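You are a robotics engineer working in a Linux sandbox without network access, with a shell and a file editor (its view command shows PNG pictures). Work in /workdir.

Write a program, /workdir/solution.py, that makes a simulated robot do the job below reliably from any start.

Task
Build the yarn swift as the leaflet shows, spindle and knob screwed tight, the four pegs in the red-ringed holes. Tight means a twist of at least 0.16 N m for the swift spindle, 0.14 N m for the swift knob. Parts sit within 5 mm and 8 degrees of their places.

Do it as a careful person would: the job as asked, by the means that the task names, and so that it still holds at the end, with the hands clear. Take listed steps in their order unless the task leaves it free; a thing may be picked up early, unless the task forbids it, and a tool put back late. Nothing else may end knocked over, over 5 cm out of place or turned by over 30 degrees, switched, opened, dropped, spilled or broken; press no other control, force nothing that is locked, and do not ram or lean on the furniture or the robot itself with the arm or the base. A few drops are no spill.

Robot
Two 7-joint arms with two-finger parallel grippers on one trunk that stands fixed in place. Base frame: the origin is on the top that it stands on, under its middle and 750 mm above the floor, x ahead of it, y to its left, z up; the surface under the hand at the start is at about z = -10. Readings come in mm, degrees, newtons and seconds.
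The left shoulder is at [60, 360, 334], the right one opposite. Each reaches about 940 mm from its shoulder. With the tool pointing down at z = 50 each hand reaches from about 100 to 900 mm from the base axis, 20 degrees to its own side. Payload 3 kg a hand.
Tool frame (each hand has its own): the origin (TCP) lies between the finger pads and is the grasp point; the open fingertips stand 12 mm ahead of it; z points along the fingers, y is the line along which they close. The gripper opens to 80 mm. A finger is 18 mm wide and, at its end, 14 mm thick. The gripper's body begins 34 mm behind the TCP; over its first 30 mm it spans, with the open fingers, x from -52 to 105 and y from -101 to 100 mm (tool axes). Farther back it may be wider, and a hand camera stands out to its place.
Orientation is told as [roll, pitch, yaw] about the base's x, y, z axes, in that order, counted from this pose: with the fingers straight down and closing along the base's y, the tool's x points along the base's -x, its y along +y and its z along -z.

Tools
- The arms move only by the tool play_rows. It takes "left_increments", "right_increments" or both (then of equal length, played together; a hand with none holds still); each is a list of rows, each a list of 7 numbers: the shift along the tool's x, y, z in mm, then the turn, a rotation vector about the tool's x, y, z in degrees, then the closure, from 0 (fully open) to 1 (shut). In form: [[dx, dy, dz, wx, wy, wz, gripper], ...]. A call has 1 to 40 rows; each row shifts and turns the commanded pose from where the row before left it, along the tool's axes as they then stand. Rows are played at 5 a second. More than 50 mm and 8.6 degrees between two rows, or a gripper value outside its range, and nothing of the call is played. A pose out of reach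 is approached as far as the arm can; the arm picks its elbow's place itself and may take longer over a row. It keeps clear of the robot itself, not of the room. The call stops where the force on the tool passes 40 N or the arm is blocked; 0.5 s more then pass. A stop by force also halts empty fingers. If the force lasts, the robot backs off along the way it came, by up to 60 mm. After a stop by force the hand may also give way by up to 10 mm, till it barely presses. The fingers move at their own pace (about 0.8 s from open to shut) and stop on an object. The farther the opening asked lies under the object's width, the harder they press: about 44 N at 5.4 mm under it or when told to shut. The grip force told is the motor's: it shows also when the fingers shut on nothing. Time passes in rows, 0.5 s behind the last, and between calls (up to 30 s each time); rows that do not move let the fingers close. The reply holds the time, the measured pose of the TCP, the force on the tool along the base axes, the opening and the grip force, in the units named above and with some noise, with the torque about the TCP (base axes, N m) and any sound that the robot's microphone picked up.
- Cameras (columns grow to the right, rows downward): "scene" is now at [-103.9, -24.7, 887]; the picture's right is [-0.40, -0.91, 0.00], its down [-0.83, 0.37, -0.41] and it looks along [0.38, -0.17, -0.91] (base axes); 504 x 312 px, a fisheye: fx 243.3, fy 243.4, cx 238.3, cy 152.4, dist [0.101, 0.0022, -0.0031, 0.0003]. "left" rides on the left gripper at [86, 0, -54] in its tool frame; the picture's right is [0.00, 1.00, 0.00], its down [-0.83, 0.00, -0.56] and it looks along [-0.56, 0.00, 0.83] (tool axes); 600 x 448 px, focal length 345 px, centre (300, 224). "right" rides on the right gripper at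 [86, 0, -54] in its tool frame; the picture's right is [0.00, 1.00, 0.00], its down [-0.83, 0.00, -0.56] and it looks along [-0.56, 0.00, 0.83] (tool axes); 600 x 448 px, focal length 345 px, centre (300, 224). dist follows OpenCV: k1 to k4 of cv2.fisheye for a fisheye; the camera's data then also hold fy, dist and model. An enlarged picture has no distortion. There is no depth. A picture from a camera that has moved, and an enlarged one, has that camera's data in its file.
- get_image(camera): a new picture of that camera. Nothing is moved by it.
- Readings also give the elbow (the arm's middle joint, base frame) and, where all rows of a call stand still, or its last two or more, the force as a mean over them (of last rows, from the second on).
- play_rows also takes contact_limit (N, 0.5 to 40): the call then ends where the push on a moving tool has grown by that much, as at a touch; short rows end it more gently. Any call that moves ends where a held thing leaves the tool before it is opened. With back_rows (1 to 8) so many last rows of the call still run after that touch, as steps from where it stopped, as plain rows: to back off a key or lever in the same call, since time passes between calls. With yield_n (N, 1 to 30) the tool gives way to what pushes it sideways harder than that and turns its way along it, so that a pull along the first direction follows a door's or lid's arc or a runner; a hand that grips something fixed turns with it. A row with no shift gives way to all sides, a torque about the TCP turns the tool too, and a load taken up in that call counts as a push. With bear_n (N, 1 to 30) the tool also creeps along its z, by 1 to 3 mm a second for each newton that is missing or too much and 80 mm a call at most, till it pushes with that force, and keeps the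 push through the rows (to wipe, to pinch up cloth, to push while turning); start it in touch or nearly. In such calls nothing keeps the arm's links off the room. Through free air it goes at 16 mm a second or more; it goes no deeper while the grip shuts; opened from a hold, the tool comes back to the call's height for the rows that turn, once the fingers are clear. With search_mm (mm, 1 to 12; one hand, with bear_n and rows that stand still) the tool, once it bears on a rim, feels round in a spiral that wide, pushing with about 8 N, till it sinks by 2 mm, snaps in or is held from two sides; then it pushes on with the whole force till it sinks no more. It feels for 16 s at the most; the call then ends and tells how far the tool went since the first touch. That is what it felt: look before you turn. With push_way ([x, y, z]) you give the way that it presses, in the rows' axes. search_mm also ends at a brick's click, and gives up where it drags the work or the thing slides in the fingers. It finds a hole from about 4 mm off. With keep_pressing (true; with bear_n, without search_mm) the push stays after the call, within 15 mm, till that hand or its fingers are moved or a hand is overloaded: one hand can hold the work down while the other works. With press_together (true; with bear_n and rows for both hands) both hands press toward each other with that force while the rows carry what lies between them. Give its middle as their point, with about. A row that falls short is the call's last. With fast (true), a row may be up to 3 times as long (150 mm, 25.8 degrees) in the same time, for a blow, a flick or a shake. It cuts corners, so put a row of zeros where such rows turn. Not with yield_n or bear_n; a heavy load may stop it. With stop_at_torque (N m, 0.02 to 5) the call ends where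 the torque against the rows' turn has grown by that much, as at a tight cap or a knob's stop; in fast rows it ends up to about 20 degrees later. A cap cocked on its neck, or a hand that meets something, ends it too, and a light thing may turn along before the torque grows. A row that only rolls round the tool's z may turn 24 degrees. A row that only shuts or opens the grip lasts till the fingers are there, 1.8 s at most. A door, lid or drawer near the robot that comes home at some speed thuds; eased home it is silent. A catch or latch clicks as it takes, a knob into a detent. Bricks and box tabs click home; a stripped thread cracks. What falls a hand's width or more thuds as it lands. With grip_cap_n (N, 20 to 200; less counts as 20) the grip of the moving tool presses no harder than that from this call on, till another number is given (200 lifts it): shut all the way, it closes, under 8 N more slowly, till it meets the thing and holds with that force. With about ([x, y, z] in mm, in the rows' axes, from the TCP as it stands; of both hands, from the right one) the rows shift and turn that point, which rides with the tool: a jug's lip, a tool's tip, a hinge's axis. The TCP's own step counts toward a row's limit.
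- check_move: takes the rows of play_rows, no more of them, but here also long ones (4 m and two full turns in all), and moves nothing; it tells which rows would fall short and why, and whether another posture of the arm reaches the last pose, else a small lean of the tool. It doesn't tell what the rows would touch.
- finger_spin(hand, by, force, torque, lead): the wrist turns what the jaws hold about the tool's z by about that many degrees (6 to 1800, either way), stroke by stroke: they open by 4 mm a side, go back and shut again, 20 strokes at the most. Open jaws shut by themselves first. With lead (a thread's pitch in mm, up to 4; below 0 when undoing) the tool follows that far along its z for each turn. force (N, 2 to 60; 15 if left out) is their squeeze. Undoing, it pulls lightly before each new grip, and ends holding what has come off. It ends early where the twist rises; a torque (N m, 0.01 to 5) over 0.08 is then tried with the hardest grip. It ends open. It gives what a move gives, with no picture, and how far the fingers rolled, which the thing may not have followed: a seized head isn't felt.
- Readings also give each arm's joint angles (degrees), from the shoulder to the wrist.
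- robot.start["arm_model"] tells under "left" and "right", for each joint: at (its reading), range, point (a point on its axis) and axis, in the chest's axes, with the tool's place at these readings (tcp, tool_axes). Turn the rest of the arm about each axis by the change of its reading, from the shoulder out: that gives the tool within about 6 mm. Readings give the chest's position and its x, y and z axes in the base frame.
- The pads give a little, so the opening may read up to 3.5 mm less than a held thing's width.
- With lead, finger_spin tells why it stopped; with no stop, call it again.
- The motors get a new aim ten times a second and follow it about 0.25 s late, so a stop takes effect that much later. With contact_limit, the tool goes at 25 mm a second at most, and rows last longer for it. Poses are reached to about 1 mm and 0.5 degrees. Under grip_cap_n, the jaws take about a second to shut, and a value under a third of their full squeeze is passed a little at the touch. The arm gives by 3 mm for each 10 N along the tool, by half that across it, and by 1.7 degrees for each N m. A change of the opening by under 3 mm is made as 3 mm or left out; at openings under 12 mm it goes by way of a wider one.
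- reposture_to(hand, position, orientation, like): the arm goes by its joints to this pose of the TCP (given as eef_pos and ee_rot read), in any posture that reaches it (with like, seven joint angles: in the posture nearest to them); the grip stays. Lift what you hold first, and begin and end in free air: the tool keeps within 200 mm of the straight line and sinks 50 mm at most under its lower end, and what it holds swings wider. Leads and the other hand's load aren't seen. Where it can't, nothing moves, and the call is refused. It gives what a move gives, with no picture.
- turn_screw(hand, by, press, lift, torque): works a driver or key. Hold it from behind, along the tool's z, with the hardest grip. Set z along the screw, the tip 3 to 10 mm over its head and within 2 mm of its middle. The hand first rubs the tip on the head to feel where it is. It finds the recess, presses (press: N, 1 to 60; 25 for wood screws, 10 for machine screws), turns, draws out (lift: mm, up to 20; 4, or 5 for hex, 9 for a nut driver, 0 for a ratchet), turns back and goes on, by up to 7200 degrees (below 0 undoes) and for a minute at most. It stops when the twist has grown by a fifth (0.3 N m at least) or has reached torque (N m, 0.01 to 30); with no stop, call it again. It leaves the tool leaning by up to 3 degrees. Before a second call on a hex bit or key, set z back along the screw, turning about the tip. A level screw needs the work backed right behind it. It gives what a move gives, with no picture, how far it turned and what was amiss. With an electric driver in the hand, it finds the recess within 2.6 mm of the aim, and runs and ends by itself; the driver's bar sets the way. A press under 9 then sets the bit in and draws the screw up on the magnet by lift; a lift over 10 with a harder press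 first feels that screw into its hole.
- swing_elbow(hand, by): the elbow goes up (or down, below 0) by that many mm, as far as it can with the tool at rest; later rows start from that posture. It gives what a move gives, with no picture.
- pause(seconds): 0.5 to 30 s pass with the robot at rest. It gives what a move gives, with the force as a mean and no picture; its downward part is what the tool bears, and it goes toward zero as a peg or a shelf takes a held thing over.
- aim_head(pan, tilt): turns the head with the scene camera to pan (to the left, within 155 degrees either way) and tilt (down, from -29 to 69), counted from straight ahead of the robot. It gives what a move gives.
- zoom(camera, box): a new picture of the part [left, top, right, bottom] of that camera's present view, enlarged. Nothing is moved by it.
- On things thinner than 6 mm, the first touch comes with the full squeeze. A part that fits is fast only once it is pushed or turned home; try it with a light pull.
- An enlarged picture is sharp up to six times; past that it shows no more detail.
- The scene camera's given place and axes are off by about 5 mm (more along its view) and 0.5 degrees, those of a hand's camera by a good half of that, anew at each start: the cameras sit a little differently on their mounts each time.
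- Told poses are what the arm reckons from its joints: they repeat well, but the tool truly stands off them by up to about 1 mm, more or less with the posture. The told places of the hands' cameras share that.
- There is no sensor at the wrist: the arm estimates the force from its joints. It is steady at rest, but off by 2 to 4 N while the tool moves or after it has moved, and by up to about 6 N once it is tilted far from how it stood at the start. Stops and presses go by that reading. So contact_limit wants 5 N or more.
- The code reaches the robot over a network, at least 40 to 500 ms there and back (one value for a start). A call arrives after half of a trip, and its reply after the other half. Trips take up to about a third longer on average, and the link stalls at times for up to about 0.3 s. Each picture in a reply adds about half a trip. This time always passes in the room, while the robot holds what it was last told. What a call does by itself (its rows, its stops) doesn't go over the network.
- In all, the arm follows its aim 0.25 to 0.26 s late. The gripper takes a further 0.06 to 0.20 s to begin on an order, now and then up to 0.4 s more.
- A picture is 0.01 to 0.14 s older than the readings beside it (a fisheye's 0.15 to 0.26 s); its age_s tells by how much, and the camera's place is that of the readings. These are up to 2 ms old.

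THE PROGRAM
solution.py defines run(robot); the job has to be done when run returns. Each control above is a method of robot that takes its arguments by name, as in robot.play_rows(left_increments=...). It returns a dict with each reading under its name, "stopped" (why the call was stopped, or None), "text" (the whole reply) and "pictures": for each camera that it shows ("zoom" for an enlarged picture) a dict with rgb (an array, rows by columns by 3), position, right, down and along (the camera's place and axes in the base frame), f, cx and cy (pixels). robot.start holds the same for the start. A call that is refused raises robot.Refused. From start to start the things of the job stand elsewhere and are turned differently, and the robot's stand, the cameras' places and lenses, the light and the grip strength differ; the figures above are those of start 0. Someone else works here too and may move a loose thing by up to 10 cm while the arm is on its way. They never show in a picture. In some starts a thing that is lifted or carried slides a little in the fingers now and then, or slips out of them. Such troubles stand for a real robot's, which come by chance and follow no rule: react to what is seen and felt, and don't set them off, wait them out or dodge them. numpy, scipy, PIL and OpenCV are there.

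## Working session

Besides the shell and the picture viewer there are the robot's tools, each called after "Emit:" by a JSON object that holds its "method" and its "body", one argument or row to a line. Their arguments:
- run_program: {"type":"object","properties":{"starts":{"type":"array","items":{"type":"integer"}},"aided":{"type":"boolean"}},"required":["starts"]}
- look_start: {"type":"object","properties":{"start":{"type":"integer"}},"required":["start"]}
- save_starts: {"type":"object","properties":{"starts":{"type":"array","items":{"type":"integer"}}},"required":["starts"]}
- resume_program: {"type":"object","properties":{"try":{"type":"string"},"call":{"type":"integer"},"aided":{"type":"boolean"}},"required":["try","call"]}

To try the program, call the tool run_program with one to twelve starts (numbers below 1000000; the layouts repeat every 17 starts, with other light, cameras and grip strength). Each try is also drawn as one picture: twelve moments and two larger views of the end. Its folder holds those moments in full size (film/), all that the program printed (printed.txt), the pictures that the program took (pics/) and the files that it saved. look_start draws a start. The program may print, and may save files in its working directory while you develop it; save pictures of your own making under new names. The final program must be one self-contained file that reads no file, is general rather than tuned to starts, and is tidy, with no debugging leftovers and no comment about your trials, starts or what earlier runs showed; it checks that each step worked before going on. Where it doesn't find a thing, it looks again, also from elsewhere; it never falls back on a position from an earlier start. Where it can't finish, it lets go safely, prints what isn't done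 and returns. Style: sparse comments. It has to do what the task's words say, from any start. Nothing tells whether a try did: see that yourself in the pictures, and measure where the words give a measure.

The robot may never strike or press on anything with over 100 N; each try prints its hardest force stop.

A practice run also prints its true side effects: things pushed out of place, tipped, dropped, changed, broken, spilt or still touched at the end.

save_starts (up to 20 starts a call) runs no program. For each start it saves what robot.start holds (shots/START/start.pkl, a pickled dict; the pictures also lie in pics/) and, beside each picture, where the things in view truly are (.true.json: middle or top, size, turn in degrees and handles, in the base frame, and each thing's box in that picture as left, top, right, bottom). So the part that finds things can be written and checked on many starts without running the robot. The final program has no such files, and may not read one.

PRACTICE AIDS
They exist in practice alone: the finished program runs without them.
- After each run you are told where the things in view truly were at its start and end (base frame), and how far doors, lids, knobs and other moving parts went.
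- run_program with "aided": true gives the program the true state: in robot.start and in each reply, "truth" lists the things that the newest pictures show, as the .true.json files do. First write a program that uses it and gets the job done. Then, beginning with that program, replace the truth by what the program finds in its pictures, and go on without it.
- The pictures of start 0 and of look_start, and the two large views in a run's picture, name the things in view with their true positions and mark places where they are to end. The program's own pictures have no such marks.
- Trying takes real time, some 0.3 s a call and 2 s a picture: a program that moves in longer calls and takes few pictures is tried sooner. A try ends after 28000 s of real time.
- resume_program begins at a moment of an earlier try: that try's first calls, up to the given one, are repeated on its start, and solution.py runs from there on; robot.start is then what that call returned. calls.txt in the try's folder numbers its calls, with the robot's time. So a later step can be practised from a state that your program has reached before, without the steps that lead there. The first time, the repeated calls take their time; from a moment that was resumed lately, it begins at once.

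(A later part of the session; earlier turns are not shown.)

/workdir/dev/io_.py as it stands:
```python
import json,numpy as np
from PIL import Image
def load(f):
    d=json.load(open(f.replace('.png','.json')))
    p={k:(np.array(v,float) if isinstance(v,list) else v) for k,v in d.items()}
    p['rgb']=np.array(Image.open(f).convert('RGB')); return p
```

```bash
cd /workdir && ls -la . src dev && cat dev/trial.py && cat solution.py && cat dev/env.py dev/aid.py
```

```text
.:
total 36
drwxr-xr-x  8 agent agent 4096 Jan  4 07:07 .
drwxr-xr-x 22 root  root  4096 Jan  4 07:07 ..
drwxr-xr-x  3 agent agent 4096 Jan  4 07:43 dev
drwxr-xr-x  2 agent agent 4096 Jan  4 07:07 pics
drwxr-xr-x 34 agent agent 4096 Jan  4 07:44 runs
drwxr-xr-x 25 agent agent 4096 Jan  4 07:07 shots
-rw-r--r--  1 agent agent   62 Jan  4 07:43 solution.py
drwxr-xr-x  2 agent agent 4096 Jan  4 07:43 src
drwxr-xr-x  3 agent agent 4096 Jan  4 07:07 start0

dev:
total 72
drwxr-xr-x 3 agent agent 4096 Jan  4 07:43 .
drwxr-xr-x 8 agent agent 4096 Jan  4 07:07 ..
drwxr-xr-x 2 agent agent 4096 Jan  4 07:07 __pycache__
-rw-r--r-- 1 agent agent 3374 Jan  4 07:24 aid.py
-rw-r--r-- 1 agent agent 6287 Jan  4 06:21 bundle.py
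-rw-r--r-- 1 agent agent 1487 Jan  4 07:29 caltest.py
-rw-r--r-- 1 agent agent  891 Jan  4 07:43 env.py
-rw-r--r-- 1 agent agent  812 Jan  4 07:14 findtest.py
-rw-r--r-- 1 agent agent  250 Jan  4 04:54 io_.py
-rw-r--r-- 1 agent agent 2735 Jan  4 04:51 kin.py
-rw-r--r-- 1 agent agent 4424 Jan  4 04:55 lib.py
-rw-r--r-- 1 agent agent  737 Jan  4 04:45 mont.py
-rw-r--r-- 1 agent agent 1679 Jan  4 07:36 plantest.py
-rw-r--r-- 1 agent agent 1009 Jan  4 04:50 topview.py
-rw-r--r-- 1 agent agent 4489 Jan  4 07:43 trial.py

src:
total 96
drwxr-xr-x 2 agent agent  4096 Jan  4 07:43 .
drwxr-xr-x 8 agent agent  4096 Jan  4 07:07 ..
-rw-r--r-- 1 agent agent  3163 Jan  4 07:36 p1_geometry.py
-rw-r--r-- 1 agent agent  8301 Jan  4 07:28 p2_shapes.py
-rw-r--r-- 1 agent agent  9208 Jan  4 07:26 p3_vision.py
-rw-r--r-- 1 agent agent  7470 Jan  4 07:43 p4_kinematics.py
-rw-r--r-- 1 agent agent 13117 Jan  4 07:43 p5_arm.py
-rw-r--r-- 1 agent agent 11167 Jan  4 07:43 p6_cell.py
-rw-r--r-- 1 agent agent 10302 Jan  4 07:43 p7_handling.py
-rw-r--r-- 1 agent agent  9108 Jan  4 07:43 p8_job.py
"""Practice wrapper: logs what the job does, saves small copies of the fitted pictures."""
exec(open('/workdir/dev/env.py').read()); exec(open('/workdir/dev/aid.py').read())
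import os,traceback,builtins
np.set_printoptions(precision=1,suppress=True,linewidth=200)
LOG=[]; J=[None]; STOP=dict(setbacks=99,built=99)
class Halt(Exception): pass
def log(*a):
    with open('log.txt','a') as f: print('%4d'%J[0].spy.calls,*a,file=f)
def wrap(cls,name,before=None,after=None):
    f=getattr(cls,name)
    def g(self,*a,**k):
        m=before(self,*a,**k) if before else None
        r=f(self,*a,**k)
        if after: after(self,m,r,*a,**k)
        return r
    setattr(cls,name,g)
def d6(T): return np.r_[T[:3,3],rotvec(T)]
_init=Setback.__init__
def _sb(self,*a): Exception.__init__(self,*a); log('SETBACK',*a)
Setback.__init__=_sb
wrap(Job,'orient',None,lambda s,m,r:log('orient',round(s.table,1),round(s.scale,3),s.built[0].spot,[np.r_[(a.mount_error@a.mount-a.mount)[:3,3],rotvec(a.mount_error)*10] for a in s.arms]))
wrap(Job,'calibrate',None,lambda s,m,r,a,f:log(' cal',a.name,r and (r.spot,round(r.scale,3),round(r.score,2))))
wrap(Job,'track',lambda s,a,t:(t.middle,t.score),lambda s,m,r,a,t:log(' track',a.name[0],t.form,r,'%.2f>%.2f'%(m[1],t.score),t.middle,t.middle-m[0]))
wrap(Job,'inspect',lambda s,a:a.hold,lambda s,m,r,a:log(' inspect',a.load.kind,'%.2f'%a.load.score,d6(a.hold@inv(m)),'gap',a.gap))
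wrap(Job,'watch',lambda s,a,k,*x,**y:(s.seat(k),s.cross),lambda s,m,r,a,k,*x,**y:log(' watch','%.2f'%FIT[0],(s.seat(k)-m[0])[:3,3],'%.1f'%(s.cross-m[1])))
wrap(Job,'take',lambda s,t,o:log('take',t.kind,o.arm.name,'cost %.0f'%o.cost,'tilt %.0f'%lean(o.pose@o.grip.pose@DOWN),o.path[0],o.posture.round()))
wrap(Job,'insert',lambda s,t,o,*a:log('insert',t.kind,o.arm.name,'cost %.0f'%o.cost,o.path[0],o.posture.round()),lambda s,m,r,t,o,*a:log(' lowered',(o.arm.tool@o.arm.hold-s.seat(t.kind))[:3,3],o.arm.reading('wrist_force')))
wrap(Job,'close_on',None,lambda s,m,r,a,t,g:log(' gap %.1f of %.1f'%(a.gap,g.width),a.reading('gripper_force'),a.reading('wrist_force')))
wrap(Job,'hand_over',lambda s,a:log('hand_over',a.name))
wrap(Job,'set_down',lambda s,a,*x:log('set_down',a.name))
wrap(Job,'choose_cross',None,lambda s,m,r:log('cross',s.cross))
wrap(Job,'is_tight',lambda s,a,t:len(TORQUE),lambda s,m,r,a,t:log(' tight',r,len(TORQUE)-m,'%.3f'%np.mean([x[a.name] for x in TORQUE[m+1:]]),a.reading('gripper_force'),a.gap))
def _added(s,m,r,k):
    log('ADDED',k,'t=%.0f'%s.readings['time'])
    if len(s.built)>STOP['built']: raise Halt
wrap(Job,'add',None,_added)
def _rec(s):
    STOP['setbacks']-=1
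    if STOP['setbacks']<0: raise Halt
wrap(Job,'recover',_rec)
FIT=[0]; TORQUE=[]; _fit=fit
def fit(view,things,spread,reach,pivot=None,solids=()):
    move,score=_fit(view,things,spread,reach,pivot,solids); FIT[0]=score
    if view.size[0]<1000 and score>=getattr(view,'best',0):
        view.best=score; im=rgb_of(view).copy()
        for t in things: im=draw(view,im,view.expected_edges(t,list(solids),move),1,(0,200,255))
        Image.fromarray(im).save('v/%04d.jpg'%J[0].spy.calls,quality=80)
    return move,score
_jinit=Job.__init__
def _ji(self,robot):
    _jinit(self,robot); J[0]=self; os.makedirs('v',exist_ok=True); self.spy=spy=spy_on(self)
    def call(name,**k):
        try: r=spy(name,**k)
        except robot.Refused as e: log('  refused',name,str(e)[:150]); raise
        if r.get('stopped'): log('  stopped',name,r['stopped'][:150])
        if 'left_torque' in r: TORQUE.append({n:r[n+'_torque'][2] for n in SIDES})
        for line in r['text'].split('\n'):
            if 'sound' in line or 'heard' in line: log('  ',line[:150])
        if name=='zoom':
            pickle.dump(dict(things=[vars(t) for t in self.things],built=[self.things.index(t) for t in self.built],furniture=self.furniture,table=self.table,scale=self.scale,cross=self.cross,holes=self.holes,head_error=self.head_error,
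                arms=[dict(mount=a.mount,mount_error=a.mount_error,hold=a.hold,closure=a.closure,trail=a.trail,grip=a.grip and tuple(a.grip),load=self.things.index(a.load) if a.load else None) for a in self.arms]),open('v/%04d.pkl'%spy.calls,'wb'))
        return r
    self.call=call
_run=run
def run(robot):
    try: _run(robot)
    except Halt: pass
    except Exception: log(traceback.format_exc()); raise
    L=open('log.txt').read().split('\n')
    builtins.print('built',len(J[0].built)-1,'setbacks',[l[:4].strip()+l[12:] for l in L if 'SETBACK' in l][:8])
exec(open('/workdir/dev/trial.py').read())
STOP['setbacks']=1
import glob,sys,json,time,pickle
sys.path.insert(0,'/workdir/dev')
for _f in sorted(glob.glob('/workdir/src/p*.py')): exec(compile(open(_f).read(),_f,'exec'))
from io_ import load
from PIL import Image
def draw(view,rgb,edges,k=2,colour=(0,255,255)):
    im=rgb if rgb.shape[1]!=view.size[0] or k==1 else cv2.resize(rgb,None,fx=k,fy=k,interpolation=cv2.INTER_CUBIC)
    for u,v in view.pixels(edges[:,:3]):
        cv2.circle(im,(int(((u+.5)*k-.5)*8),int(((v+.5)*k-.5)*8)),8,colour,-1,cv2.LINE_AA,3)
    return im
def sheet(ims,cols,out,scale=1):
    h=max(i.shape[0] for i in ims);w=max(i.shape[1] for i in ims)
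    W=np.zeros((((len(ims)+cols-1)//cols)*h,cols*w,3),np.uint8)
    for j,i in enumerate(ims): W[j//cols*h:j//cols*h+i.shape[0],j%cols*w:j%cols*w+i.shape[1]]=i
    if scale!=1: W=cv2.resize(W,None,fx=scale,fy=scale,interpolation=cv2.INTER_AREA)
    Image.fromarray(W).save(out)
def true_things(truth):
    """Poses from the practice truth."""
    out=[]; s=None
    for t in truth:
        if 'arm' in t['name'] and t['tilt']<3: s=t['size'][0]/380
    if s is None:
        s=[t['size'][0]/170 for t in truth if 'foot' in t['name']][0]
    for t in truth:
        n=t['name']; c=np.array(t['centre'],float)
        kind={'limestone swift foot':'foot','brass washer':'washer','dark swift arm':'dark arm','pale swift arm':'pale arm','skein peg':'peg','swift spindle':'spindle','swift knob':'knob','leaflet':'leaflet'}.get(n)
        if kind is None: continue
        sh=SHAPES[kind]
        if kind=='leaflet':
            k=t['size'][0]/426
            out.append(Thing(kind,kind,shift(c[0],c[1],t['foot_top_z'][0])@spin(Z,t['yaw'])@shift(0,-t['size'][1]/2,0),k)); continue
        L=22 if 'arm' in kind else sh.h[-1]
        if t['tilt']>60 and 'arm' not in kind: T=shift(c)@spin(Z,t['yaw']+180)@spin(Y,90)@shift(0,0,-L*s/2)
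        else: T=shift(c)@spin(Z,t['yaw'])@shift(0,0,-L*s/2)
        out.append(Thing(kind,{'washer':'washer on block','peg':'peg in block'}.get(kind,kind) if t['tilt']<20 and c[2]<100 else kind,T,s))
    return out,s
def layout(i):
    T={}
    for j in [i%17]+[k for k in (17,28,34,45,51,62) if k%17==i%17]:
        for f in sorted(glob.glob(f'/workdir/shots/{j}/pics/*.true.json')):
            for t in json.load(open(f))['things']:
                if not any(u['name']==t['name'] and norm(np.subtract(u['centre'],t['centre']))<10 for u in T.values()): T[len(T)]=t
    if i%17==10: T[99]=dict(name='leaflet',centre=[635,-274,116],size=[398,182,251],yaw=-108,tilt=0,foot_top_z=[-9,242])
    return list(T.values())

def spy_on(c):
    """Saves every enlarged picture with the readings beside it."""
    import os; os.makedirs('d',exist_ok=True)
    call=c.call
    def spy(name,**k):
        r=call(name,**k); spy.calls+=1
        if 'truth' in r: spy.truth=r['truth']
        if name in('zoom','get_image'):
            p=dict(r['pictures']['zoom' if name=='zoom' else k['camera']]); p['rgb']=cv2.imencode('.png',p['rgb'])[1]
            pickle.dump(dict(pic=p,name=name,args=k,tag=spy.tag,readings={a:b for a,b in c.readings.items() if a not in('pictures','truth')},truth=r.get('truth')),open(f'd/{spy.calls:04d}.pkl','wb'))
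        return r
    spy.calls=0; spy.tag=''; c.call=spy
    return spy
def shot(f):
    e=pickle.load(open(f,'rb')); e['pic']['rgb']=cv2.imdecode(e['pic']['rgb'],1); return e
class Replay:
    """Stands in for the robot: gives back the saved pictures of a collecting run in their order."""
    class Refused(Exception): pass
    def __init__(self,run):
        self.shots=[shot(f) for f in sorted(glob.glob(f'/workdir/runs/{run}/d/*.pkl'))]; self.i=0
        self.start=dict(pickle.load(open('/workdir/shots/0/start.pkl','rb')))
        self.truth=[e['truth'] for e in self.shots if e['name']=='get_image'][0]
    def cell(self):
        c=Cell(self); c.readings=self.shots[0]['readings']; c.park=lambda:None; return c
    def aim_head(self,**k): return {}
    def next(self,key):
        self.i+=1; return {'pictures':{key:self.shots[self.i-1]['pic']}}
    def get_image(self,camera): return self.next(camera)
    def zoom(self,**k): return self.next('zoom')
def rgb_of(v):
    mix=np.array([[.33,.33,.33],[.8,-.8,0],[.3,.3,-.6]]); return np.clip(v.colours@inv(mix).T*115,0,255).astype(np.uint8)
```

```bash
cd /workdir && cat src/p1_geometry.py src/p2_shapes.py
```

```text
"""Builds the yarn swift: spindle, washer, dark arm, pale arm, knob and four pegs.

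Things are found by matching the edges of their shapes in the pictures. Each move is planned
against a model of the arms and the things, and each step is checked by sight or touch.
Lengths are in mm, angles in degrees, poses are 4 x 4 matrices in the base frame.
"""
import itertools
from collections import namedtuple

import cv2
import numpy as np
from numpy.linalg import inv, norm
from scipy.sparse.csgraph import dijkstra
from scipy.spatial import cKDTree
from scipy.spatial.transform import Rotation

X, Y, Z = np.eye(3)
DOWN = np.diag([-1., 1., -1., 1.])


class Setback(Exception):
    """A step did not work out and may be tried again."""


# ---------------------------------------------------------------- geometry

def unit(v):
    return v / np.maximum(norm(v, axis=-1, keepdims=True), 1e-9)


def dot(a, b):
    return (a * b).sum(-1)


def shift(*p):
    T = np.eye(4)
    T[:3, 3] = np.ravel(p)
    return T


def spin(axis, angle=1.):
    T = np.eye(4)
    T[:3, :3] = Rotation.from_rotvec(np.multiply(axis, angle), degrees=True).as_matrix()
    return T


def frame(origin, z, x):
    T = shift(origin)
    z = unit(np.array(z, float))
    x = unit(x - z * dot(z, np.array(x)))
    T[:3, :3] = np.stack([x, np.cross(z, x), z], 1)
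    return T


def carry(T, points):
    return np.asarray(points) @ np.swapaxes(T[..., :3, :3], -1, -2) + (
        T[..., None, :3, 3] if T.ndim > 2 else T[:3, 3])


def carry_edges(T, edges):
    return np.hstack([carry(T, edges[:, :3]), edges[:, 3:] @ T[:3, :3].T])


def rotvec(T):
    return Rotation.from_matrix(T[..., :3, :3]).as_rotvec(degrees=True)


def heading(v):
    return np.degrees(np.arctan2(v[1], v[0]))


def lean(T):
    return np.degrees(np.arccos(np.clip(T[2, 2], -1, 1)))


def near(A, B, distance, angle):
    return norm(A[:3, 3] - B[:3, 3]) < distance and norm(rotvec(inv(A) @ B)) < angle


def between(A, B, step, angle=8.):
    """Poses on the straight way from A to B, both included."""
    turn, way = rotvec(inv(A) @ B), B[:3, 3] - A[:3, 3]
    count = int(np.ceil(max(norm(way) / step, norm(turn) / angle, 1)))
    return [shift(way * t) @ A @ spin(turn, t) for t in np.linspace(0, 1, count + 1)]


def solid_distance(points, solids):
    """Distance to the nearest solid; a solid is (pose, half sizes, radius added in its plan)."""
    if not solids:
        return np.full(points.shape[:-1], 1e3)
    poses, half, radius = (np.array(part, np.float32) for part in zip(*solids))
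    flat = points.reshape(-1, 3).astype(np.float32)
    local = (flat - poses[:, None, :3, 3]) @ poses[:, :3, :3]
    x, y, z = np.moveaxis(abs(local) - half[:, None], -1, 0)

    def corner(a, b):
        return np.hypot(np.maximum(a, 0), np.maximum(b, 0)) + np.minimum(np.maximum(a, b), 0)
    return corner(corner(x, y) - radius[:, None], z).min(0).reshape(points.shape[:-1])


def drum(radius, low, high, x=0., y=0.):
    return shift(x, y, (low + high) / 2), np.array([0, 0, (high - low) / 2]), radius


def brick(low, high, radius=0.):
    return shift(np.add(low, high) / 2), np.subtract(high, low) / 2, radius


# ---------------------------------------------------------------- shapes, at the kit's nominal size

def circle(radius, height, step, x=0.):
    a = np.linspace(0, 2 * np.pi, max(12, int(2 * np.pi * radius / step)), endpoint=False)
    cos, sin = np.cos(a), np.sin(a)
    return np.stack([x + radius * cos, radius * sin, height + 0 * a, -sin, cos, 0 * a], 1)


def stroke(a, b, step):
    a, way = np.array(a, float), np.subtract(b, a)
    count = max(1, int(round(norm(way) / step)))
    t = (np.arange(count)[:, None] + .5) / count
    return np.hstack([a + t * way, np.tile(unit(way), (count, 1))])


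class Shape:
    """Gives its edges as rows of a point and a direction."""

    def edges(self, eye, step):
        edges = np.vstack(self.outline(eye, step))
        rays = edges[:, None, :3] + unit(eye - edges[:, None, :3]) * np.geomspace(.6, 130, 30)[:, None]
        return edges[~self.holds(*np.moveaxis(rays, -1, 0)).any(1)]


class Turned(Shape):
    """A turned part. Its profile lists radius, height and whether a line shows there."""

    def __init__(self, profile, solids, rings=()):
        self.r, self.h, self.line = np.array([(0, profile[0][1], 0), *profile, (0, profile[-1][1], 0)]).T
        self.solids, self.rings = solids, rings

    def holds(self, x, y, z):
        return np.hypot(x, y) < np.interp(z, self.h + 1e-4 * np.arange(len(self.h)), self.r) - .25

    def outline(self, eye, step):
        r, h, dr, dh = self.r, self.h, np.diff(self.r), np.diff(self.h)
        parts = [circle(*ring, step) for ring in self.rings]
        for i in range(1, len(r) - 1):
            ring = circle(r[i], h[i], step)
            reach = ring[:, :2] @ eye[:2] / r[i] - r[i]
            below, above = (dh[k] * reach > dr[k] * (eye[2] - h[i]) for k in (i - 1, i))
            parts.append(ring[(below != above) | (below & (self.line[i] > 0))])
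            if dh[i] > 0:
                cos = (r[i] + dr[i] / dh[i] * (eye[2] - h[i])) / max(norm(eye[:2]), 1e-6)
                for a in np.arctan2(eye[1], eye[0]) + np.arccos(cos) * np.array([-1, 1]) if abs(cos) < 1 else ():
                    parts.append(stroke(*[(r[k] * np.cos(a), r[k] * np.sin(a), h[k]) for k in (i, i + 1)], step))
        return parts


class Bar(Shape):
    """An arm of the swift, along x, with its notch up or down."""
    HOLES, THICK = (110, 140, 170), 22.
    solids = [brick((-190, -15, 0), (190, 15, 22))]

    def __init__(self, notch_up):
        self.notch_up = notch_up

    def holds(self, x, y, z):
        notch = (abs(x) < 16) & ((z > 10.7) if self.notch_up else (z < 11.3))
        return (abs(x) < 189.7) & (abs(y) < 14.7) & (z > .3) & (z < 21.7) & ~notch

    def outline(self, eye, step):
        back, face = (0, 22) if self.notch_up else (22, 0)
        parts = [circle(6.5, 11 if self.notch_up else 22, step / 2)]
        for s in (-1, 1):
            parts += [circle(5.5, 22, step / 2, s * x) for x in self.HOLES]
            parts += [circle(10.5, 22, step / 2, s * 140), stroke((-190, s * 15, back), (190, s * 15, back), step * 2),
                      stroke((-15, s * 15, 11), (15, s * 15, 11), step), stroke((s * 17, -15, 22), (s * 17, 15, 22), step)]
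            parts += [stroke((s * 17, y, face), (s * 190, y, face), step * 2) for y in (-15, 15)]
            parts += [stroke((s * 190, -15, z), (s * 190, 15, z), step) for z in (0, 22)]
        return parts


class Tent(Shape):
    """The leaflet: its front edge lies along x and it leans back toward y."""
    solids = [(shift(0, 79, 131) @ spin(X, 60), np.array([218, 160, 12]), 0.), brick((-218, 142, 0), (218, 200, 262))]

    def holds(self, x, y, z):
        return z < -1

    def outline(self, eye, step):
        corners = [(-213, 0, 2), (213, 0, 2), (213, 151, 268), (-213, 151, 268)]
        facing = dot(unit(eye), [0, -.87, .49]) > .55
        return [stroke(corners[i - 1], corners[i], step) for i in range(4)] if facing else [np.zeros((0, 6))]


PEG_TOP = [(9, 16, 1), (9, 21, 0), (6.5, 29, 0), (6.5, 99.8, 0), (9.3, 108.1, 0), (6, 116, 1)]
PEG_SOLIDS = [drum(9, 16, 24), drum(6.5, 0, 116), drum(9.3, 104, 114)]
STANDS = {'washer on block': [drum(32, -24, -16), drum(14, -24, 0), drum(6, 0, 8)], 'peg in block': [drum(38, -5, 16)]}
SHAPES = {
    'foot': Turned([(83, 0, 0), (84.9, 1.7, 0), (84.8, 31, 0), (81.8, 36, 0), (60.6, 49.7, 0), (21.8, 52.3, 1),
                    (21.8, 55.7, 1), (4.9, 56, 0), (4.9, 67, 0), (4.2, 67.7, 0), (3.9, 69.8, 1)],
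                   [drum(85, 0, 38), drum(70, 0, 48), drum(22, 0, 55), drum(5, 0, 70)]),
    'spindle': Turned([(16, 0, 1), (16, 16, 1), (18, 24.8, 0), (18, 60, 0), (13.1, 68.2, 0), (18, 78, 0),
                       (18, 85.2, 1), (5.9, 85.3, 0), (5.9, 113.2, 1), (4, 113.4, 0), (4, 123.5, 0), (3.3, 125, 1)],
                      [drum(18, 0, 85), drum(6, 0, 125)]),
    'washer': Turned([(28, 0, 1), (28, 4, 1)], [drum(28, 0, 4)], rings=[(6.5, 4)]),
    'washer on block': Turned([(31.3, -24, 0), (32, -23.2, 0), (32, -16.6, 0), (31, -16, 0), (14, -16, 0), (14, 0, 0),
                               (28, 0, 1), (28, 4, 1)], [drum(28, 0, 4)] + STANDS['washer on block'], rings=[(6.5, 4)]),
    'knob': Turned([(11, 0, 1), (11, 13, 0), (15.9, 17.1, 0), (15.9, 28.7, 0), (14.3, 31.7, 0), (6, 36, 0)],
                   [drum(11, 0, 36), drum(16, 15, 33)]),
    'peg': Turned([(3.5, 0, 0), (5, 2.5, 0), (5, 16, 0)] + PEG_TOP, PEG_SOLIDS),
    'peg in block': Turned(PEG_TOP, PEG_SOLIDS + STANDS['peg in block']),
    'ring': Turned([(10.5, 21.9, 0), (10.5, 22, 1)], [], rings=[(5.6, 22)]),
    'dark arm': Bar(notch_up=True),
    'pale arm': Bar(notch_up=False),
    'leaflet': Tent(),
}


def lying(radius, middle):
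    return shift(0, 0, radius) @ spin(Y, 90) @ shift(0, 0, -middle)


# The ways in which a thing can rest on the table, the usual one first:
# its shape, its pose, the step of the turns to try, and the slack of the search.
RESTS = {
    'foot': [('foot', np.eye(4), 360, 5.)],
    'washer': [('washer on block', shift(0, 0, 24), 360, 2.), ('washer', np.eye(4), 360, 2.)],
    'knob': [('knob', np.eye(4), 360, 2.), ('knob', lying(16, 20), 20, 2.)],
    'spindle': [('spindle', lying(18, 55), 7.5, 3.), ('spindle', np.eye(4), 360, 2.)],
    'peg': [('peg in block', shift(0, 0, 5), 360, 1.6), ('peg', lying(9.2, 58), 6, 2.5)],
    'leaflet': [('leaflet', np.eye(4), 5, 12.)],
}
for _kind in ('dark arm', 'pale arm'):
    RESTS[_kind] = [(_kind, shift(-140, 0, 0), 2, 3.), (_kind, shift(0, 11, 15) @ spin(X, 90), 3, 5.),
                    (_kind, shift(0, 0, 22) @ spin(X, 180), 3, 5.)]


def scaled(T, scale):
    return shift(T[:3, 3] * (scale - 1)) @ T


def place_solids(T, solids, scale=1.):
    return [(T @ scaled(P, scale), half * scale, r * scale) for P, half, r in solids]


class Thing:
    def __init__(self, kind, form, pose, scale, score=0.):
        self.kind, self.form, self.pose, self.scale, self.score = kind, form, pose, scale, score

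    def moved(self, move, score=0.):
        growth = norm(move[:3, 0])
        return Thing(self.kind, self.form, move @ self.pose / [growth, growth, growth, 1], self.scale * growth, score)

    @property
    def shape(self):
        return SHAPES[self.form]

    @property
    def spot(self):
        return self.pose[:3, 3]

    @property
    def spine(self):
        return carry(self.pose, self.balls()[:, :3])

    @property
    def middle(self):
        return self.spine.mean(0)

    def at(self, *point):
        return carry(self.pose, np.multiply(point, self.scale))

    def solids(self):
        return place_solids(self.pose, self.shape.solids, self.scale)

    def edges(self, eye, step, move=np.eye(4)):
        T = move @ self.pose * [self.scale, self.scale, self.scale, 1]
        return carry_edges(T, self.shape.edges(carry(inv(T), eye), step))

    def balls(self):
        """Balls that cover it, in its own frame."""
        if isinstance(self.shape, Turned):
            radius, low, high = self.shape.r.max(), self.shape.h[0], self.shape.h[-1]
            end = min(radius, high - low) / 2
            balls = [(0, 0, z, radius) for z in np.linspace(low + end, high - end, 6)]
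        else:
            balls = [(x, 0, 11, 19) for x in np.linspace(-178, 178, 15)]
        return np.column_stack([np.multiply(balls, self.scale), np.full(len(balls), 25)])
```

```bash
cd /workdir && cat src/p3_vision.py src/p4_kinematics.py
```

```text
# ---------------------------------------------------------------- seeing

class View:
    """One undistorted picture with its camera, and the solids that may hide things in it."""

    def __init__(self, picture, correction=np.eye(4), blockers=()):
        self.pose = correction @ frame(picture['position'], picture['along'], np.array(picture['right']))
        self.f, self.middle = picture['f'], np.array([picture['cx'], picture['cy']]) - .5
        mix = np.array([[.33, .33, .33], [.8, -.8, 0], [.3, .3, -.6]], np.float32)
        colours = picture['rgb'].astype(np.float32) @ mix.T
        self.colours = colours / (np.median(colours[..., 0]) / 2 + 55)
        self.size = np.array(colours.shape[1::-1])
        self.blockers, self.blurs, self.fields = list(blockers), {}, {}

    @property
    def eye(self):
        return self.pose[:3, 3]

    def pixels(self, points, pose=None):
        p = carry(inv(self.pose if pose is None else pose), points)
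        return self.middle + self.f * p[..., :2] / np.maximum(p[..., 2:], 1)

    def frames(self, points, margin=3):
        uv = self.pixels(points)
        return ((uv > margin) & (uv < self.size - 1 - margin)).all(-1)

    def pixel_size(self, point):
        return max(dot(point - self.eye, self.pose[:3, 2]), 40) / self.f

    def normals(self, edges):
        along = self.pixels(edges[:, :3] + .1 * edges[:, 3:]) - self.pixels(edges[:, :3])
        return unit(along[:, ::-1] * [1, -1])

    def blurred(self, sigma):
        sigma = round(sigma, 1)
        if sigma not in self.blurs:
            self.blurs[sigma] = cv2.GaussianBlur(self.colours, (0, 0), sigma)
        return self.blurs[sigma]

    def field(self, spread):
        """The direction of the edges round each pixel, as a vector of twice their angle."""
        spread = 2 ** (round(2 * np.log2(spread)) / 2)
        if spread not in self.fields:
            sigma = max(.7, spread / 3)
            du, dv = (cv2.Sobel(self.blurred(sigma), -1, *way, scale=sigma / 8) for way in ((1, 0), (0, 1)))
            uu, vv, uv = dot(du, du), dot(dv, dv), dot(du, dv)
            field = np.dstack([uu - vv, 2 * uv]) / (uu + vv + .02 ** 2 + 3 * np.median(uu + vv))[..., None]
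            self.fields[spread] = cv2.GaussianBlur(field, (0, 0), spread)
        return self.fields[spread]

    def hides(self, points, solids):
        way, hidden = unit(self.eye - points), np.zeros(len(points), bool)
        far, t = .8 * norm(self.eye - points, axis=1), np.full(len(points), 1.5)
        for _ in range(24):
            room = solid_distance(points + way * np.minimum(t, far)[:, None], solids)
            hidden |= room < -.3
            t += np.maximum(room, 1.5 + .02 * t)
        return hidden

    def expected_edges(self, thing, solids, move=np.eye(4)):
        edges = thing.edges(self.eye, np.clip(7 * self.pixel_size(thing.spot), 1, 4), move)
        edges = edges[self.frames(edges[:, :3])]
        return edges[~self.hides(edges[:, :3], self.blockers + solids)] if len(edges) else edges

    def colour(self, points):
        """Median brightness, redness and yellowness at those of the points that are in the picture."""
        u, v = np.round(self.pixels(points[self.frames(points)])).astype(int).T
        return np.median(self.blurred(1)[v, u], axis=0) if len(u) else np.zeros(3)

    def nearest_edges(self, edges, reach):
        """For each expected edge point: how far aside a real edge runs, and how clear that is."""
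        step = max(1., reach / 6)
        offsets = np.arange(-int(reach / step) - 2, int(reach / step) + 3) * step
        normal = self.normals(edges)[:, None]
        spots = self.pixels(edges[:, :3])[:, None] + normal * offsets[:, None]
        left, middle, right = (
            cv2.remap(self.blurred(.7 * step), np.float32(spots + side * step * normal[..., ::-1] * [1, -1]), None,
                      cv2.INTER_LINEAR, borderMode=cv2.BORDER_REPLICATE) for side in (-1.5, 0, 1.5))
        strip = (left + middle + right) / 3
        slope = norm(strip[:, 2:] - strip[:, :-2], axis=-1) / 2
        before, peak, after = slope[:, :-2], slope[:, 1:-1], slope[:, 2:]
        sharp = (peak >= before) & (peak > after) & (peak > norm(right - left, axis=-1)[:, 2:-2] / 2)
        aside = offsets[2:-2] + step * (after - before) / np.maximum(2 * (2 * peak - before - after), 1e-6)
        best = np.arange(len(edges)), (sharp * np.sqrt(peak) * np.exp(-(offsets[2:-2] / reach) ** 2)).argmax(1)
        clear = (sharp * peak ** 2 / (peak ** 2 + .018 ** 2))[best]
        return np.where(clear > 0, aside[best], 0), clear


def redness(view, hole, scale):
    """How much redder it is just round a hole than a little farther out."""
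    ring, wood = (view.colour(hole + circle(radius * scale, 0, 3)[:, :3]) for radius in (8.2, 13))
    return (ring[1] - ring[2]) / (ring[0] + .2) - (wood[1] - wood[2]) / (wood[0] + .2)


def nudge(pivot, x):
    """A small move (shift, rotation vector and perhaps growth) given in the frame `pivot`."""
    return pivot @ shift(x[:3]) @ spin(x[3:6]) @ np.diag([1 + sum(x[6:])] * 3 + [1]) @ inv(pivot)


def solve(observe, spread, reach):
    """Finds the numbers x, expected at 0 +- spread, that lay the model's edges on the pictures' edges.

    observe(x) lists (view, edges, project), where project(x) gives those edges' pixels.
    Returns x and the share of the expected edges that was seen.
    """
    spread = np.array(spread, float)
    free, x = np.flatnonzero(spread), np.zeros(len(spread))
    for window in reach * np.array([1, .7, .45, .25, .1, 0]):
        terms = []
        for view, edges, project in observe(x):
            if len(edges) < 6:
                continue
            size = view.pixel_size(edges[:, :3].mean(0))
            pixels = max(window / size, 2.5, .6 / size)
            aside, clear = view.nearest_edges(edges, pixels)
            normal, here = view.normals(edges), project(x)
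            J = np.stack([dot(project(x + .001 * np.eye(len(x))[i]) - here, normal) / .001 for i in free], 1)
            terms.append(np.column_stack([aside, clear, np.full(len(edges), pixels / 3.5),
                                          np.full(len(edges), min(1, 40 / len(edges))), J]))
        if not terms:
            return x, 0.
        terms = np.vstack(terms)
        (aside, clear, noise, share), J = terms.T[:4], terms[:, 4:]
        miss = aside / 2
        for _ in range(5):
            weight = share * clear / (noise ** 2 + miss ** 2)
            step = np.linalg.solve((J.T * weight) @ J + np.diag(spread[free] ** -2),
                                   (J.T * weight) @ aside - x[free] / spread[free] ** 2)
            miss = aside - J @ step
        x[free] += step
    return x, float((clear * np.exp(-(miss / noise / 1.6) ** 2)).sum() / (len(miss) + 6))


def fit(view, things, spread, reach, pivot=None, solids=()):
    """The move that lays the things on their picture, and its score.

    spread is the doubt in their shift and turn about `pivot`; solids may hide them.
    """
    pivot = shift(things[0].middle) if pivot is None else pivot

    def observe(x):
        move = nudge(pivot, x)
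        edges = np.vstack([view.expected_edges(thing, [*solids] + place_solids(
            move, [solid for other in things if other is not thing for solid in other.solids()]), move) for thing in things])
        yield view, edges, lambda y: view.pixels(carry(nudge(pivot, y) @ inv(move), edges[:, :3]))

    x, score = solve(observe, spread, reach)
    return nudge(pivot, x), score


def search(view, thing, turns, spots, slack, count):
    """The most promising moves of a thing, from the origin to one of the spots and by one of the turns."""
    best, which = np.full(len(spots), -1.), np.zeros(len(spots))
    tiles = np.unique(np.floor(spots[:, :2] / (.2 * view.eye[2] + 15 * slack)), axis=0, return_inverse=True)[1].ravel()
    for members in (np.flatnonzero(tiles == i) for i in np.unique(tiles)):
        middle = spots[members].mean(0)
        moves = np.float32((spots[members] - middle) @ view.pose[:3, :3])
        field = view.field(slack / view.pixel_size(middle + thing.spot))
        for turn in turns:
            edges = thing.edges(view.eye, 2.5 * slack, shift(middle) @ spin(Z, turn))
            edges = edges[::max(1, len(edges) // 50)]
            if not len(edges):
                continue
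            p = np.float32(carry(inv(view.pose), edges[:, :3]))
            zoom = np.float32(view.f) / np.maximum(p[:, 2] + moves[:, 2:], 1)
            u, v = ((p[:, i] + moves[:, i:i + 1]) * zoom + np.float32(view.middle[i]) for i in (0, 1))
            nu, nv = view.normals(edges).T
            wanted = np.float32(np.stack([nu * nu - nv * nv, 2 * nu * nv], 1)).ravel()
            score = cv2.remap(field, u, v, cv2.INTER_LINEAR).reshape(len(members), -1) @ wanted / len(edges)
            better = score > best[members]
            best[members[better]], which[members[better]] = score[better], turn
    found = []
    while len(found) < count and len(best) and best.max() > .03:
        i = best.argmax()
        found.append(shift(spots[i]) @ spin(Z, which[i]))
        best[norm(spots - spots[i], axis=1) < 5 * slack] = -1
    return found


# ---------------------------------------------------------------- the robot's body

SIDES = {'left': 1, 'right': -1}
LOWEST = np.array([-164, -99, -164, 6, -164, -33, -209.])
HIGHEST = np.array([164, 99, 164, 174, 164, 179, 119.])
STROKE = {1: (100., -190.), -1: (-190., 100.)}
REST = np.array([50., -45, 0, 95, 0, 130, -45])
UPPER_ARM, ELBOW, FOREARM, WRIST, HAND = 316., 82.5, 384., 88., 207.
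FIXTURES = [drum(55, -20, 75), brick((-30, -32, 75), (80, 32, 135)), drum(70, 800, 1000, x=-135),
            (spin(Y, -12.5) @ shift(0, 0, 460), np.array([0, 0, 460]), 38)]
for _y in (-360, 360):
    FIXTURES += [brick((-100, _y - 95, -20), (150, _y + 95, 5)), drum(64, 0, 390, 60, _y),
                 brick((-25, _y - 5, 0), (60, _y + 5, 130), 70)]
KEEP_OUT = [brick((-25, y, 0), (60, y, 160), 102) for y in (-360, 360)]
# A ball is a middle, a radius and the room wanted round it.
HAND_BALLS = np.array(
    [(0, y, z, 21, 25) for y in range(-81, 82, 27) for z in (-55, -78)]
    + [(-34, 0, -66, 21, 25), (48, 0, -66, 22, 25), (87, 0, -58, 27, 25)]
    + [(0, y, -125, 30, 25) for y in (-55, 55)] + [(0, 0, z, 48, 30) for z in (-130, -175, -225)], float)
ROLLING_BALLS = np.array([(87 * np.cos(a), 87 * np.sin(a), -62, 29, 35) for a in np.radians(range(0, 360, 24))])


def finger_balls(gap):
    return np.array([(0, side * (gap / 2 + out), z, r, 10) for side in (-1, 1)
                     for out, z, r in ((7, 4, 8.5), (9, -10, 10.5), (13, -25, 13))])


def finger_solids(gap):
    return [brick((-x, side * (gap / 2 + out) - out, low), (x, side * (gap / 2 + out) + out, high))
            for side in (-1, 1) for x, out, low, high in ((9.5, 7.7, -6, 12.7), (10, 10, -18, -6), (11, 14, -45, -18))]


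def pad_edges(gap):
    """The edges of the dark finger pads that the hand's camera sees, in the tool's frame."""
    lines = [((8.8, 2, 9.6), (8.8, 8, 9.6)), ((8.8, 9.36, -4), (8.8, 9.36, 8)), ((8.8, 2, -5.46), (8.8, 6, -5.46)),
             ((7, 8.17, -5.46), (-7, 8.17, -5.46)), ((-8.7, 1.5, -5.46), (-8.7, 6.5, -5.46))]
    return np.vstack([stroke(*(np.add(line, (0, gap / 2, 0)) * (1, side, 1)), .6) for line in lines for side in (-1, 1)])


def place_balls(T, balls):
    middles = carry(T, balls[:, :3])
    return np.concatenate([middles, np.broadcast_to(balls[:, 3:], middles.shape[:-1] + (2,))], -1)


def ball_solids(balls):
    return [drum(r, z - .8 * r, z + .8 * r, x, y) for x, y, z, r, _ in balls]


def ball_distance(balls, others):
    """Room between each ball's middle and the nearest of the other balls."""
    return (norm(balls[..., :, None, :3] - others[..., None, :, :3], axis=-1) - others[..., None, :, 3]).min(-1)


def outward(point):
    """The level direction away from the nearer shoulder."""
    return unit(np.array([point[0] - 60, point[1] - np.copysign(360, point[1]), 0]))


def turned(v, axis, angle):
    a = np.radians(angle)[:, None]
    return v * np.cos(a) + np.cross(axis, v) * np.sin(a) + axis * dot(axis, v)[:, None] * (1 - np.cos(a))


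def signed_angle(a, b, axis):
    return np.degrees(np.arctan2(dot(np.cross(a, b), axis), dot(a, b)))


class Linkage:
    """Kinematics of one arm, for many postures at once."""

    def __init__(self, side):
        self.shoulder = np.array([60., 360. * side, 334.])
        self.sense = np.array([-side, 1] * 3 + [-side], float)

    def chain(self, q):
        """A point on each joint's axis, the axes, and the tool's pose."""
        q = np.atleast_2d(q) * self.sense
        axes = [np.tile(Y, (len(q), 1)), np.tile(Z, (len(q), 1))]
        for angle in q.T:
            axes.append(turned(axes[-2], axes[-1], angle))
        _, a1, a2, a3, a4, a5, a6, z, y = axes
        shoulder = self.shoulder + 0 * a1
        elbow = shoulder + UPPER_ARM * a3 + ELBOW * np.cross(a4, a3)
        wrist = elbow + FOREARM * a5 - ELBOW * np.cross(a4, a5)
        flange = wrist - WRIST * np.cross(a6, z)
        tool = np.tile(np.eye(4), (len(q), 1, 1))
        tool[:, :3] = np.stack([np.cross(y, z), y, z, flange + HAND * z], -1)
        return (np.stack([shoulder] * 3 + [elbow, wrist, wrist, flange], 1),
                np.stack([a1, a2, a3, a4, a5, a6, z], 1), tool)

    def balls(self, q):
        """Balls that cover the links, the shoulder's two first, and the tool's pose."""
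        points, axes, tool = self.chain(q)
        joint, along, offset, radius = np.array([
            (0, 1, -65, 60), (0, 1, 65, 60), (0, 2, 220, 62), (3, 3, -45, 62), (3, 3, 45, 62),
            (4, 4, -290, 62), (4, 4, -210, 62), (4, 4, -130, 62), (4, 5, -50, 55), (4, 5, 50, 55)]).T
        middle = points[:, joint] + axes[:, along] * offset[:, None]
        return np.dstack([middle, radius + 0 * middle[..., 0], 40 + 0 * middle[..., 0]]), tool

    def postures(self, T, step=2.):
        """All postures that put the tool at T, stepping through the last joint."""
        q7 = np.tile(np.arange(LOWEST[6], HIGHEST[6], step) * self.sense[6], 2)
        branch = np.repeat([1, -1], len(q7) // 2)
        x, y, z, p = T[:3].T
        cos, sin = np.cos(np.radians(q7))[:, None], np.sin(np.radians(q7))[:, None]
        x6, a6 = cos * x - sin * y, sin * x + cos * y
        span = p - HAND * z + WRIST * x6 - self.shoulder
        a, b = UPPER_ARM * FOREARM - ELBOW ** 2, (UPPER_ARM + FOREARM) * ELBOW
        with np.errstate(invalid='ignore'):
            stretch = (dot(span, span) - UPPER_ARM ** 2 - FOREARM ** 2) / 2 - ELBOW ** 2
            q4 = np.arctan2(b, a) + np.arccos(stretch / np.hypot(a, b))
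            cos, sin = np.cos(q4)[:, None], np.sin(q4)[:, None]
            ahead = UPPER_ARM * cos + ELBOW * sin + FOREARM
            q6 = np.arctan2(-dot(span, x6), span @ z) + branch * np.arccos(
                ahead[:, 0] / np.hypot(dot(span, x6), span @ z))
        a5 = np.cos(q6)[:, None] * z - np.sin(q6)[:, None] * x6
        across = (span - ahead * a5) / (ELBOW * cos - UPPER_ARM * sin - ELBOW)
        a4, a3 = np.cross(a5, across), cos * a5 - sin * across
        found = []
        for way in (1, -1):
            q1 = np.arctan2(way * a3[:, 1], way * a3[:, 0])
            a2 = np.stack([-np.sin(q1), np.cos(q1), 0 * q1], 1)
            found.append(np.stack([
                np.degrees(q1), way * np.degrees(np.arccos(np.clip(a3[:, 2], -1, 1))),
                signed_angle(a2, a4, a3), np.degrees(q4), signed_angle(a4, a6, a5),
                (np.degrees(q6) + 90) % 360 - 90, q7], 1))
        q = np.vstack(found) * self.sense
        return q[((q > LOWEST) & (q < HIGHEST)).all(1)]

    def follow(self, q, T):
        """The postures after a short move of the tool to T, and by how much they miss it."""
        for _ in range(3):
            points, axes, tool = self.chain(q)
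            miss = np.hstack([(T[:3, 3] - tool[:, :3, 3]) / 300, np.radians(rotvec(T @ inv(tool)))])
            J = np.dstack([np.cross(axes, tool[:, None, :3, 3] - points) / 300, axes])
            step = J @ np.linalg.solve(np.swapaxes(J, 1, 2) @ J + 1e-4 * np.eye(6), miss[..., None])
            q = q + np.degrees(step[..., 0]) * self.sense
        return q, norm(miss, axis=1) * 300


def strain(q):
    """How awkward a posture is: elbow swung aside, or joints near their ends."""
    room = np.minimum(q - LOWEST, HIGHEST - q) - [6, 6, 6, 3, 6, 6, 6]
    cost = abs(q) @ [.02, 0, .15, 0, .1, 0, 0] + 12 * (np.clip(1 - room / [25, 15, 25, 8, 25, 20, 25], 0, 1) ** 2).sum(-1)
    return cost + .15 * np.maximum(abs(q[..., 0]) - 100, 0) + np.where(room.min(-1) < 0, np.inf, 0)
```

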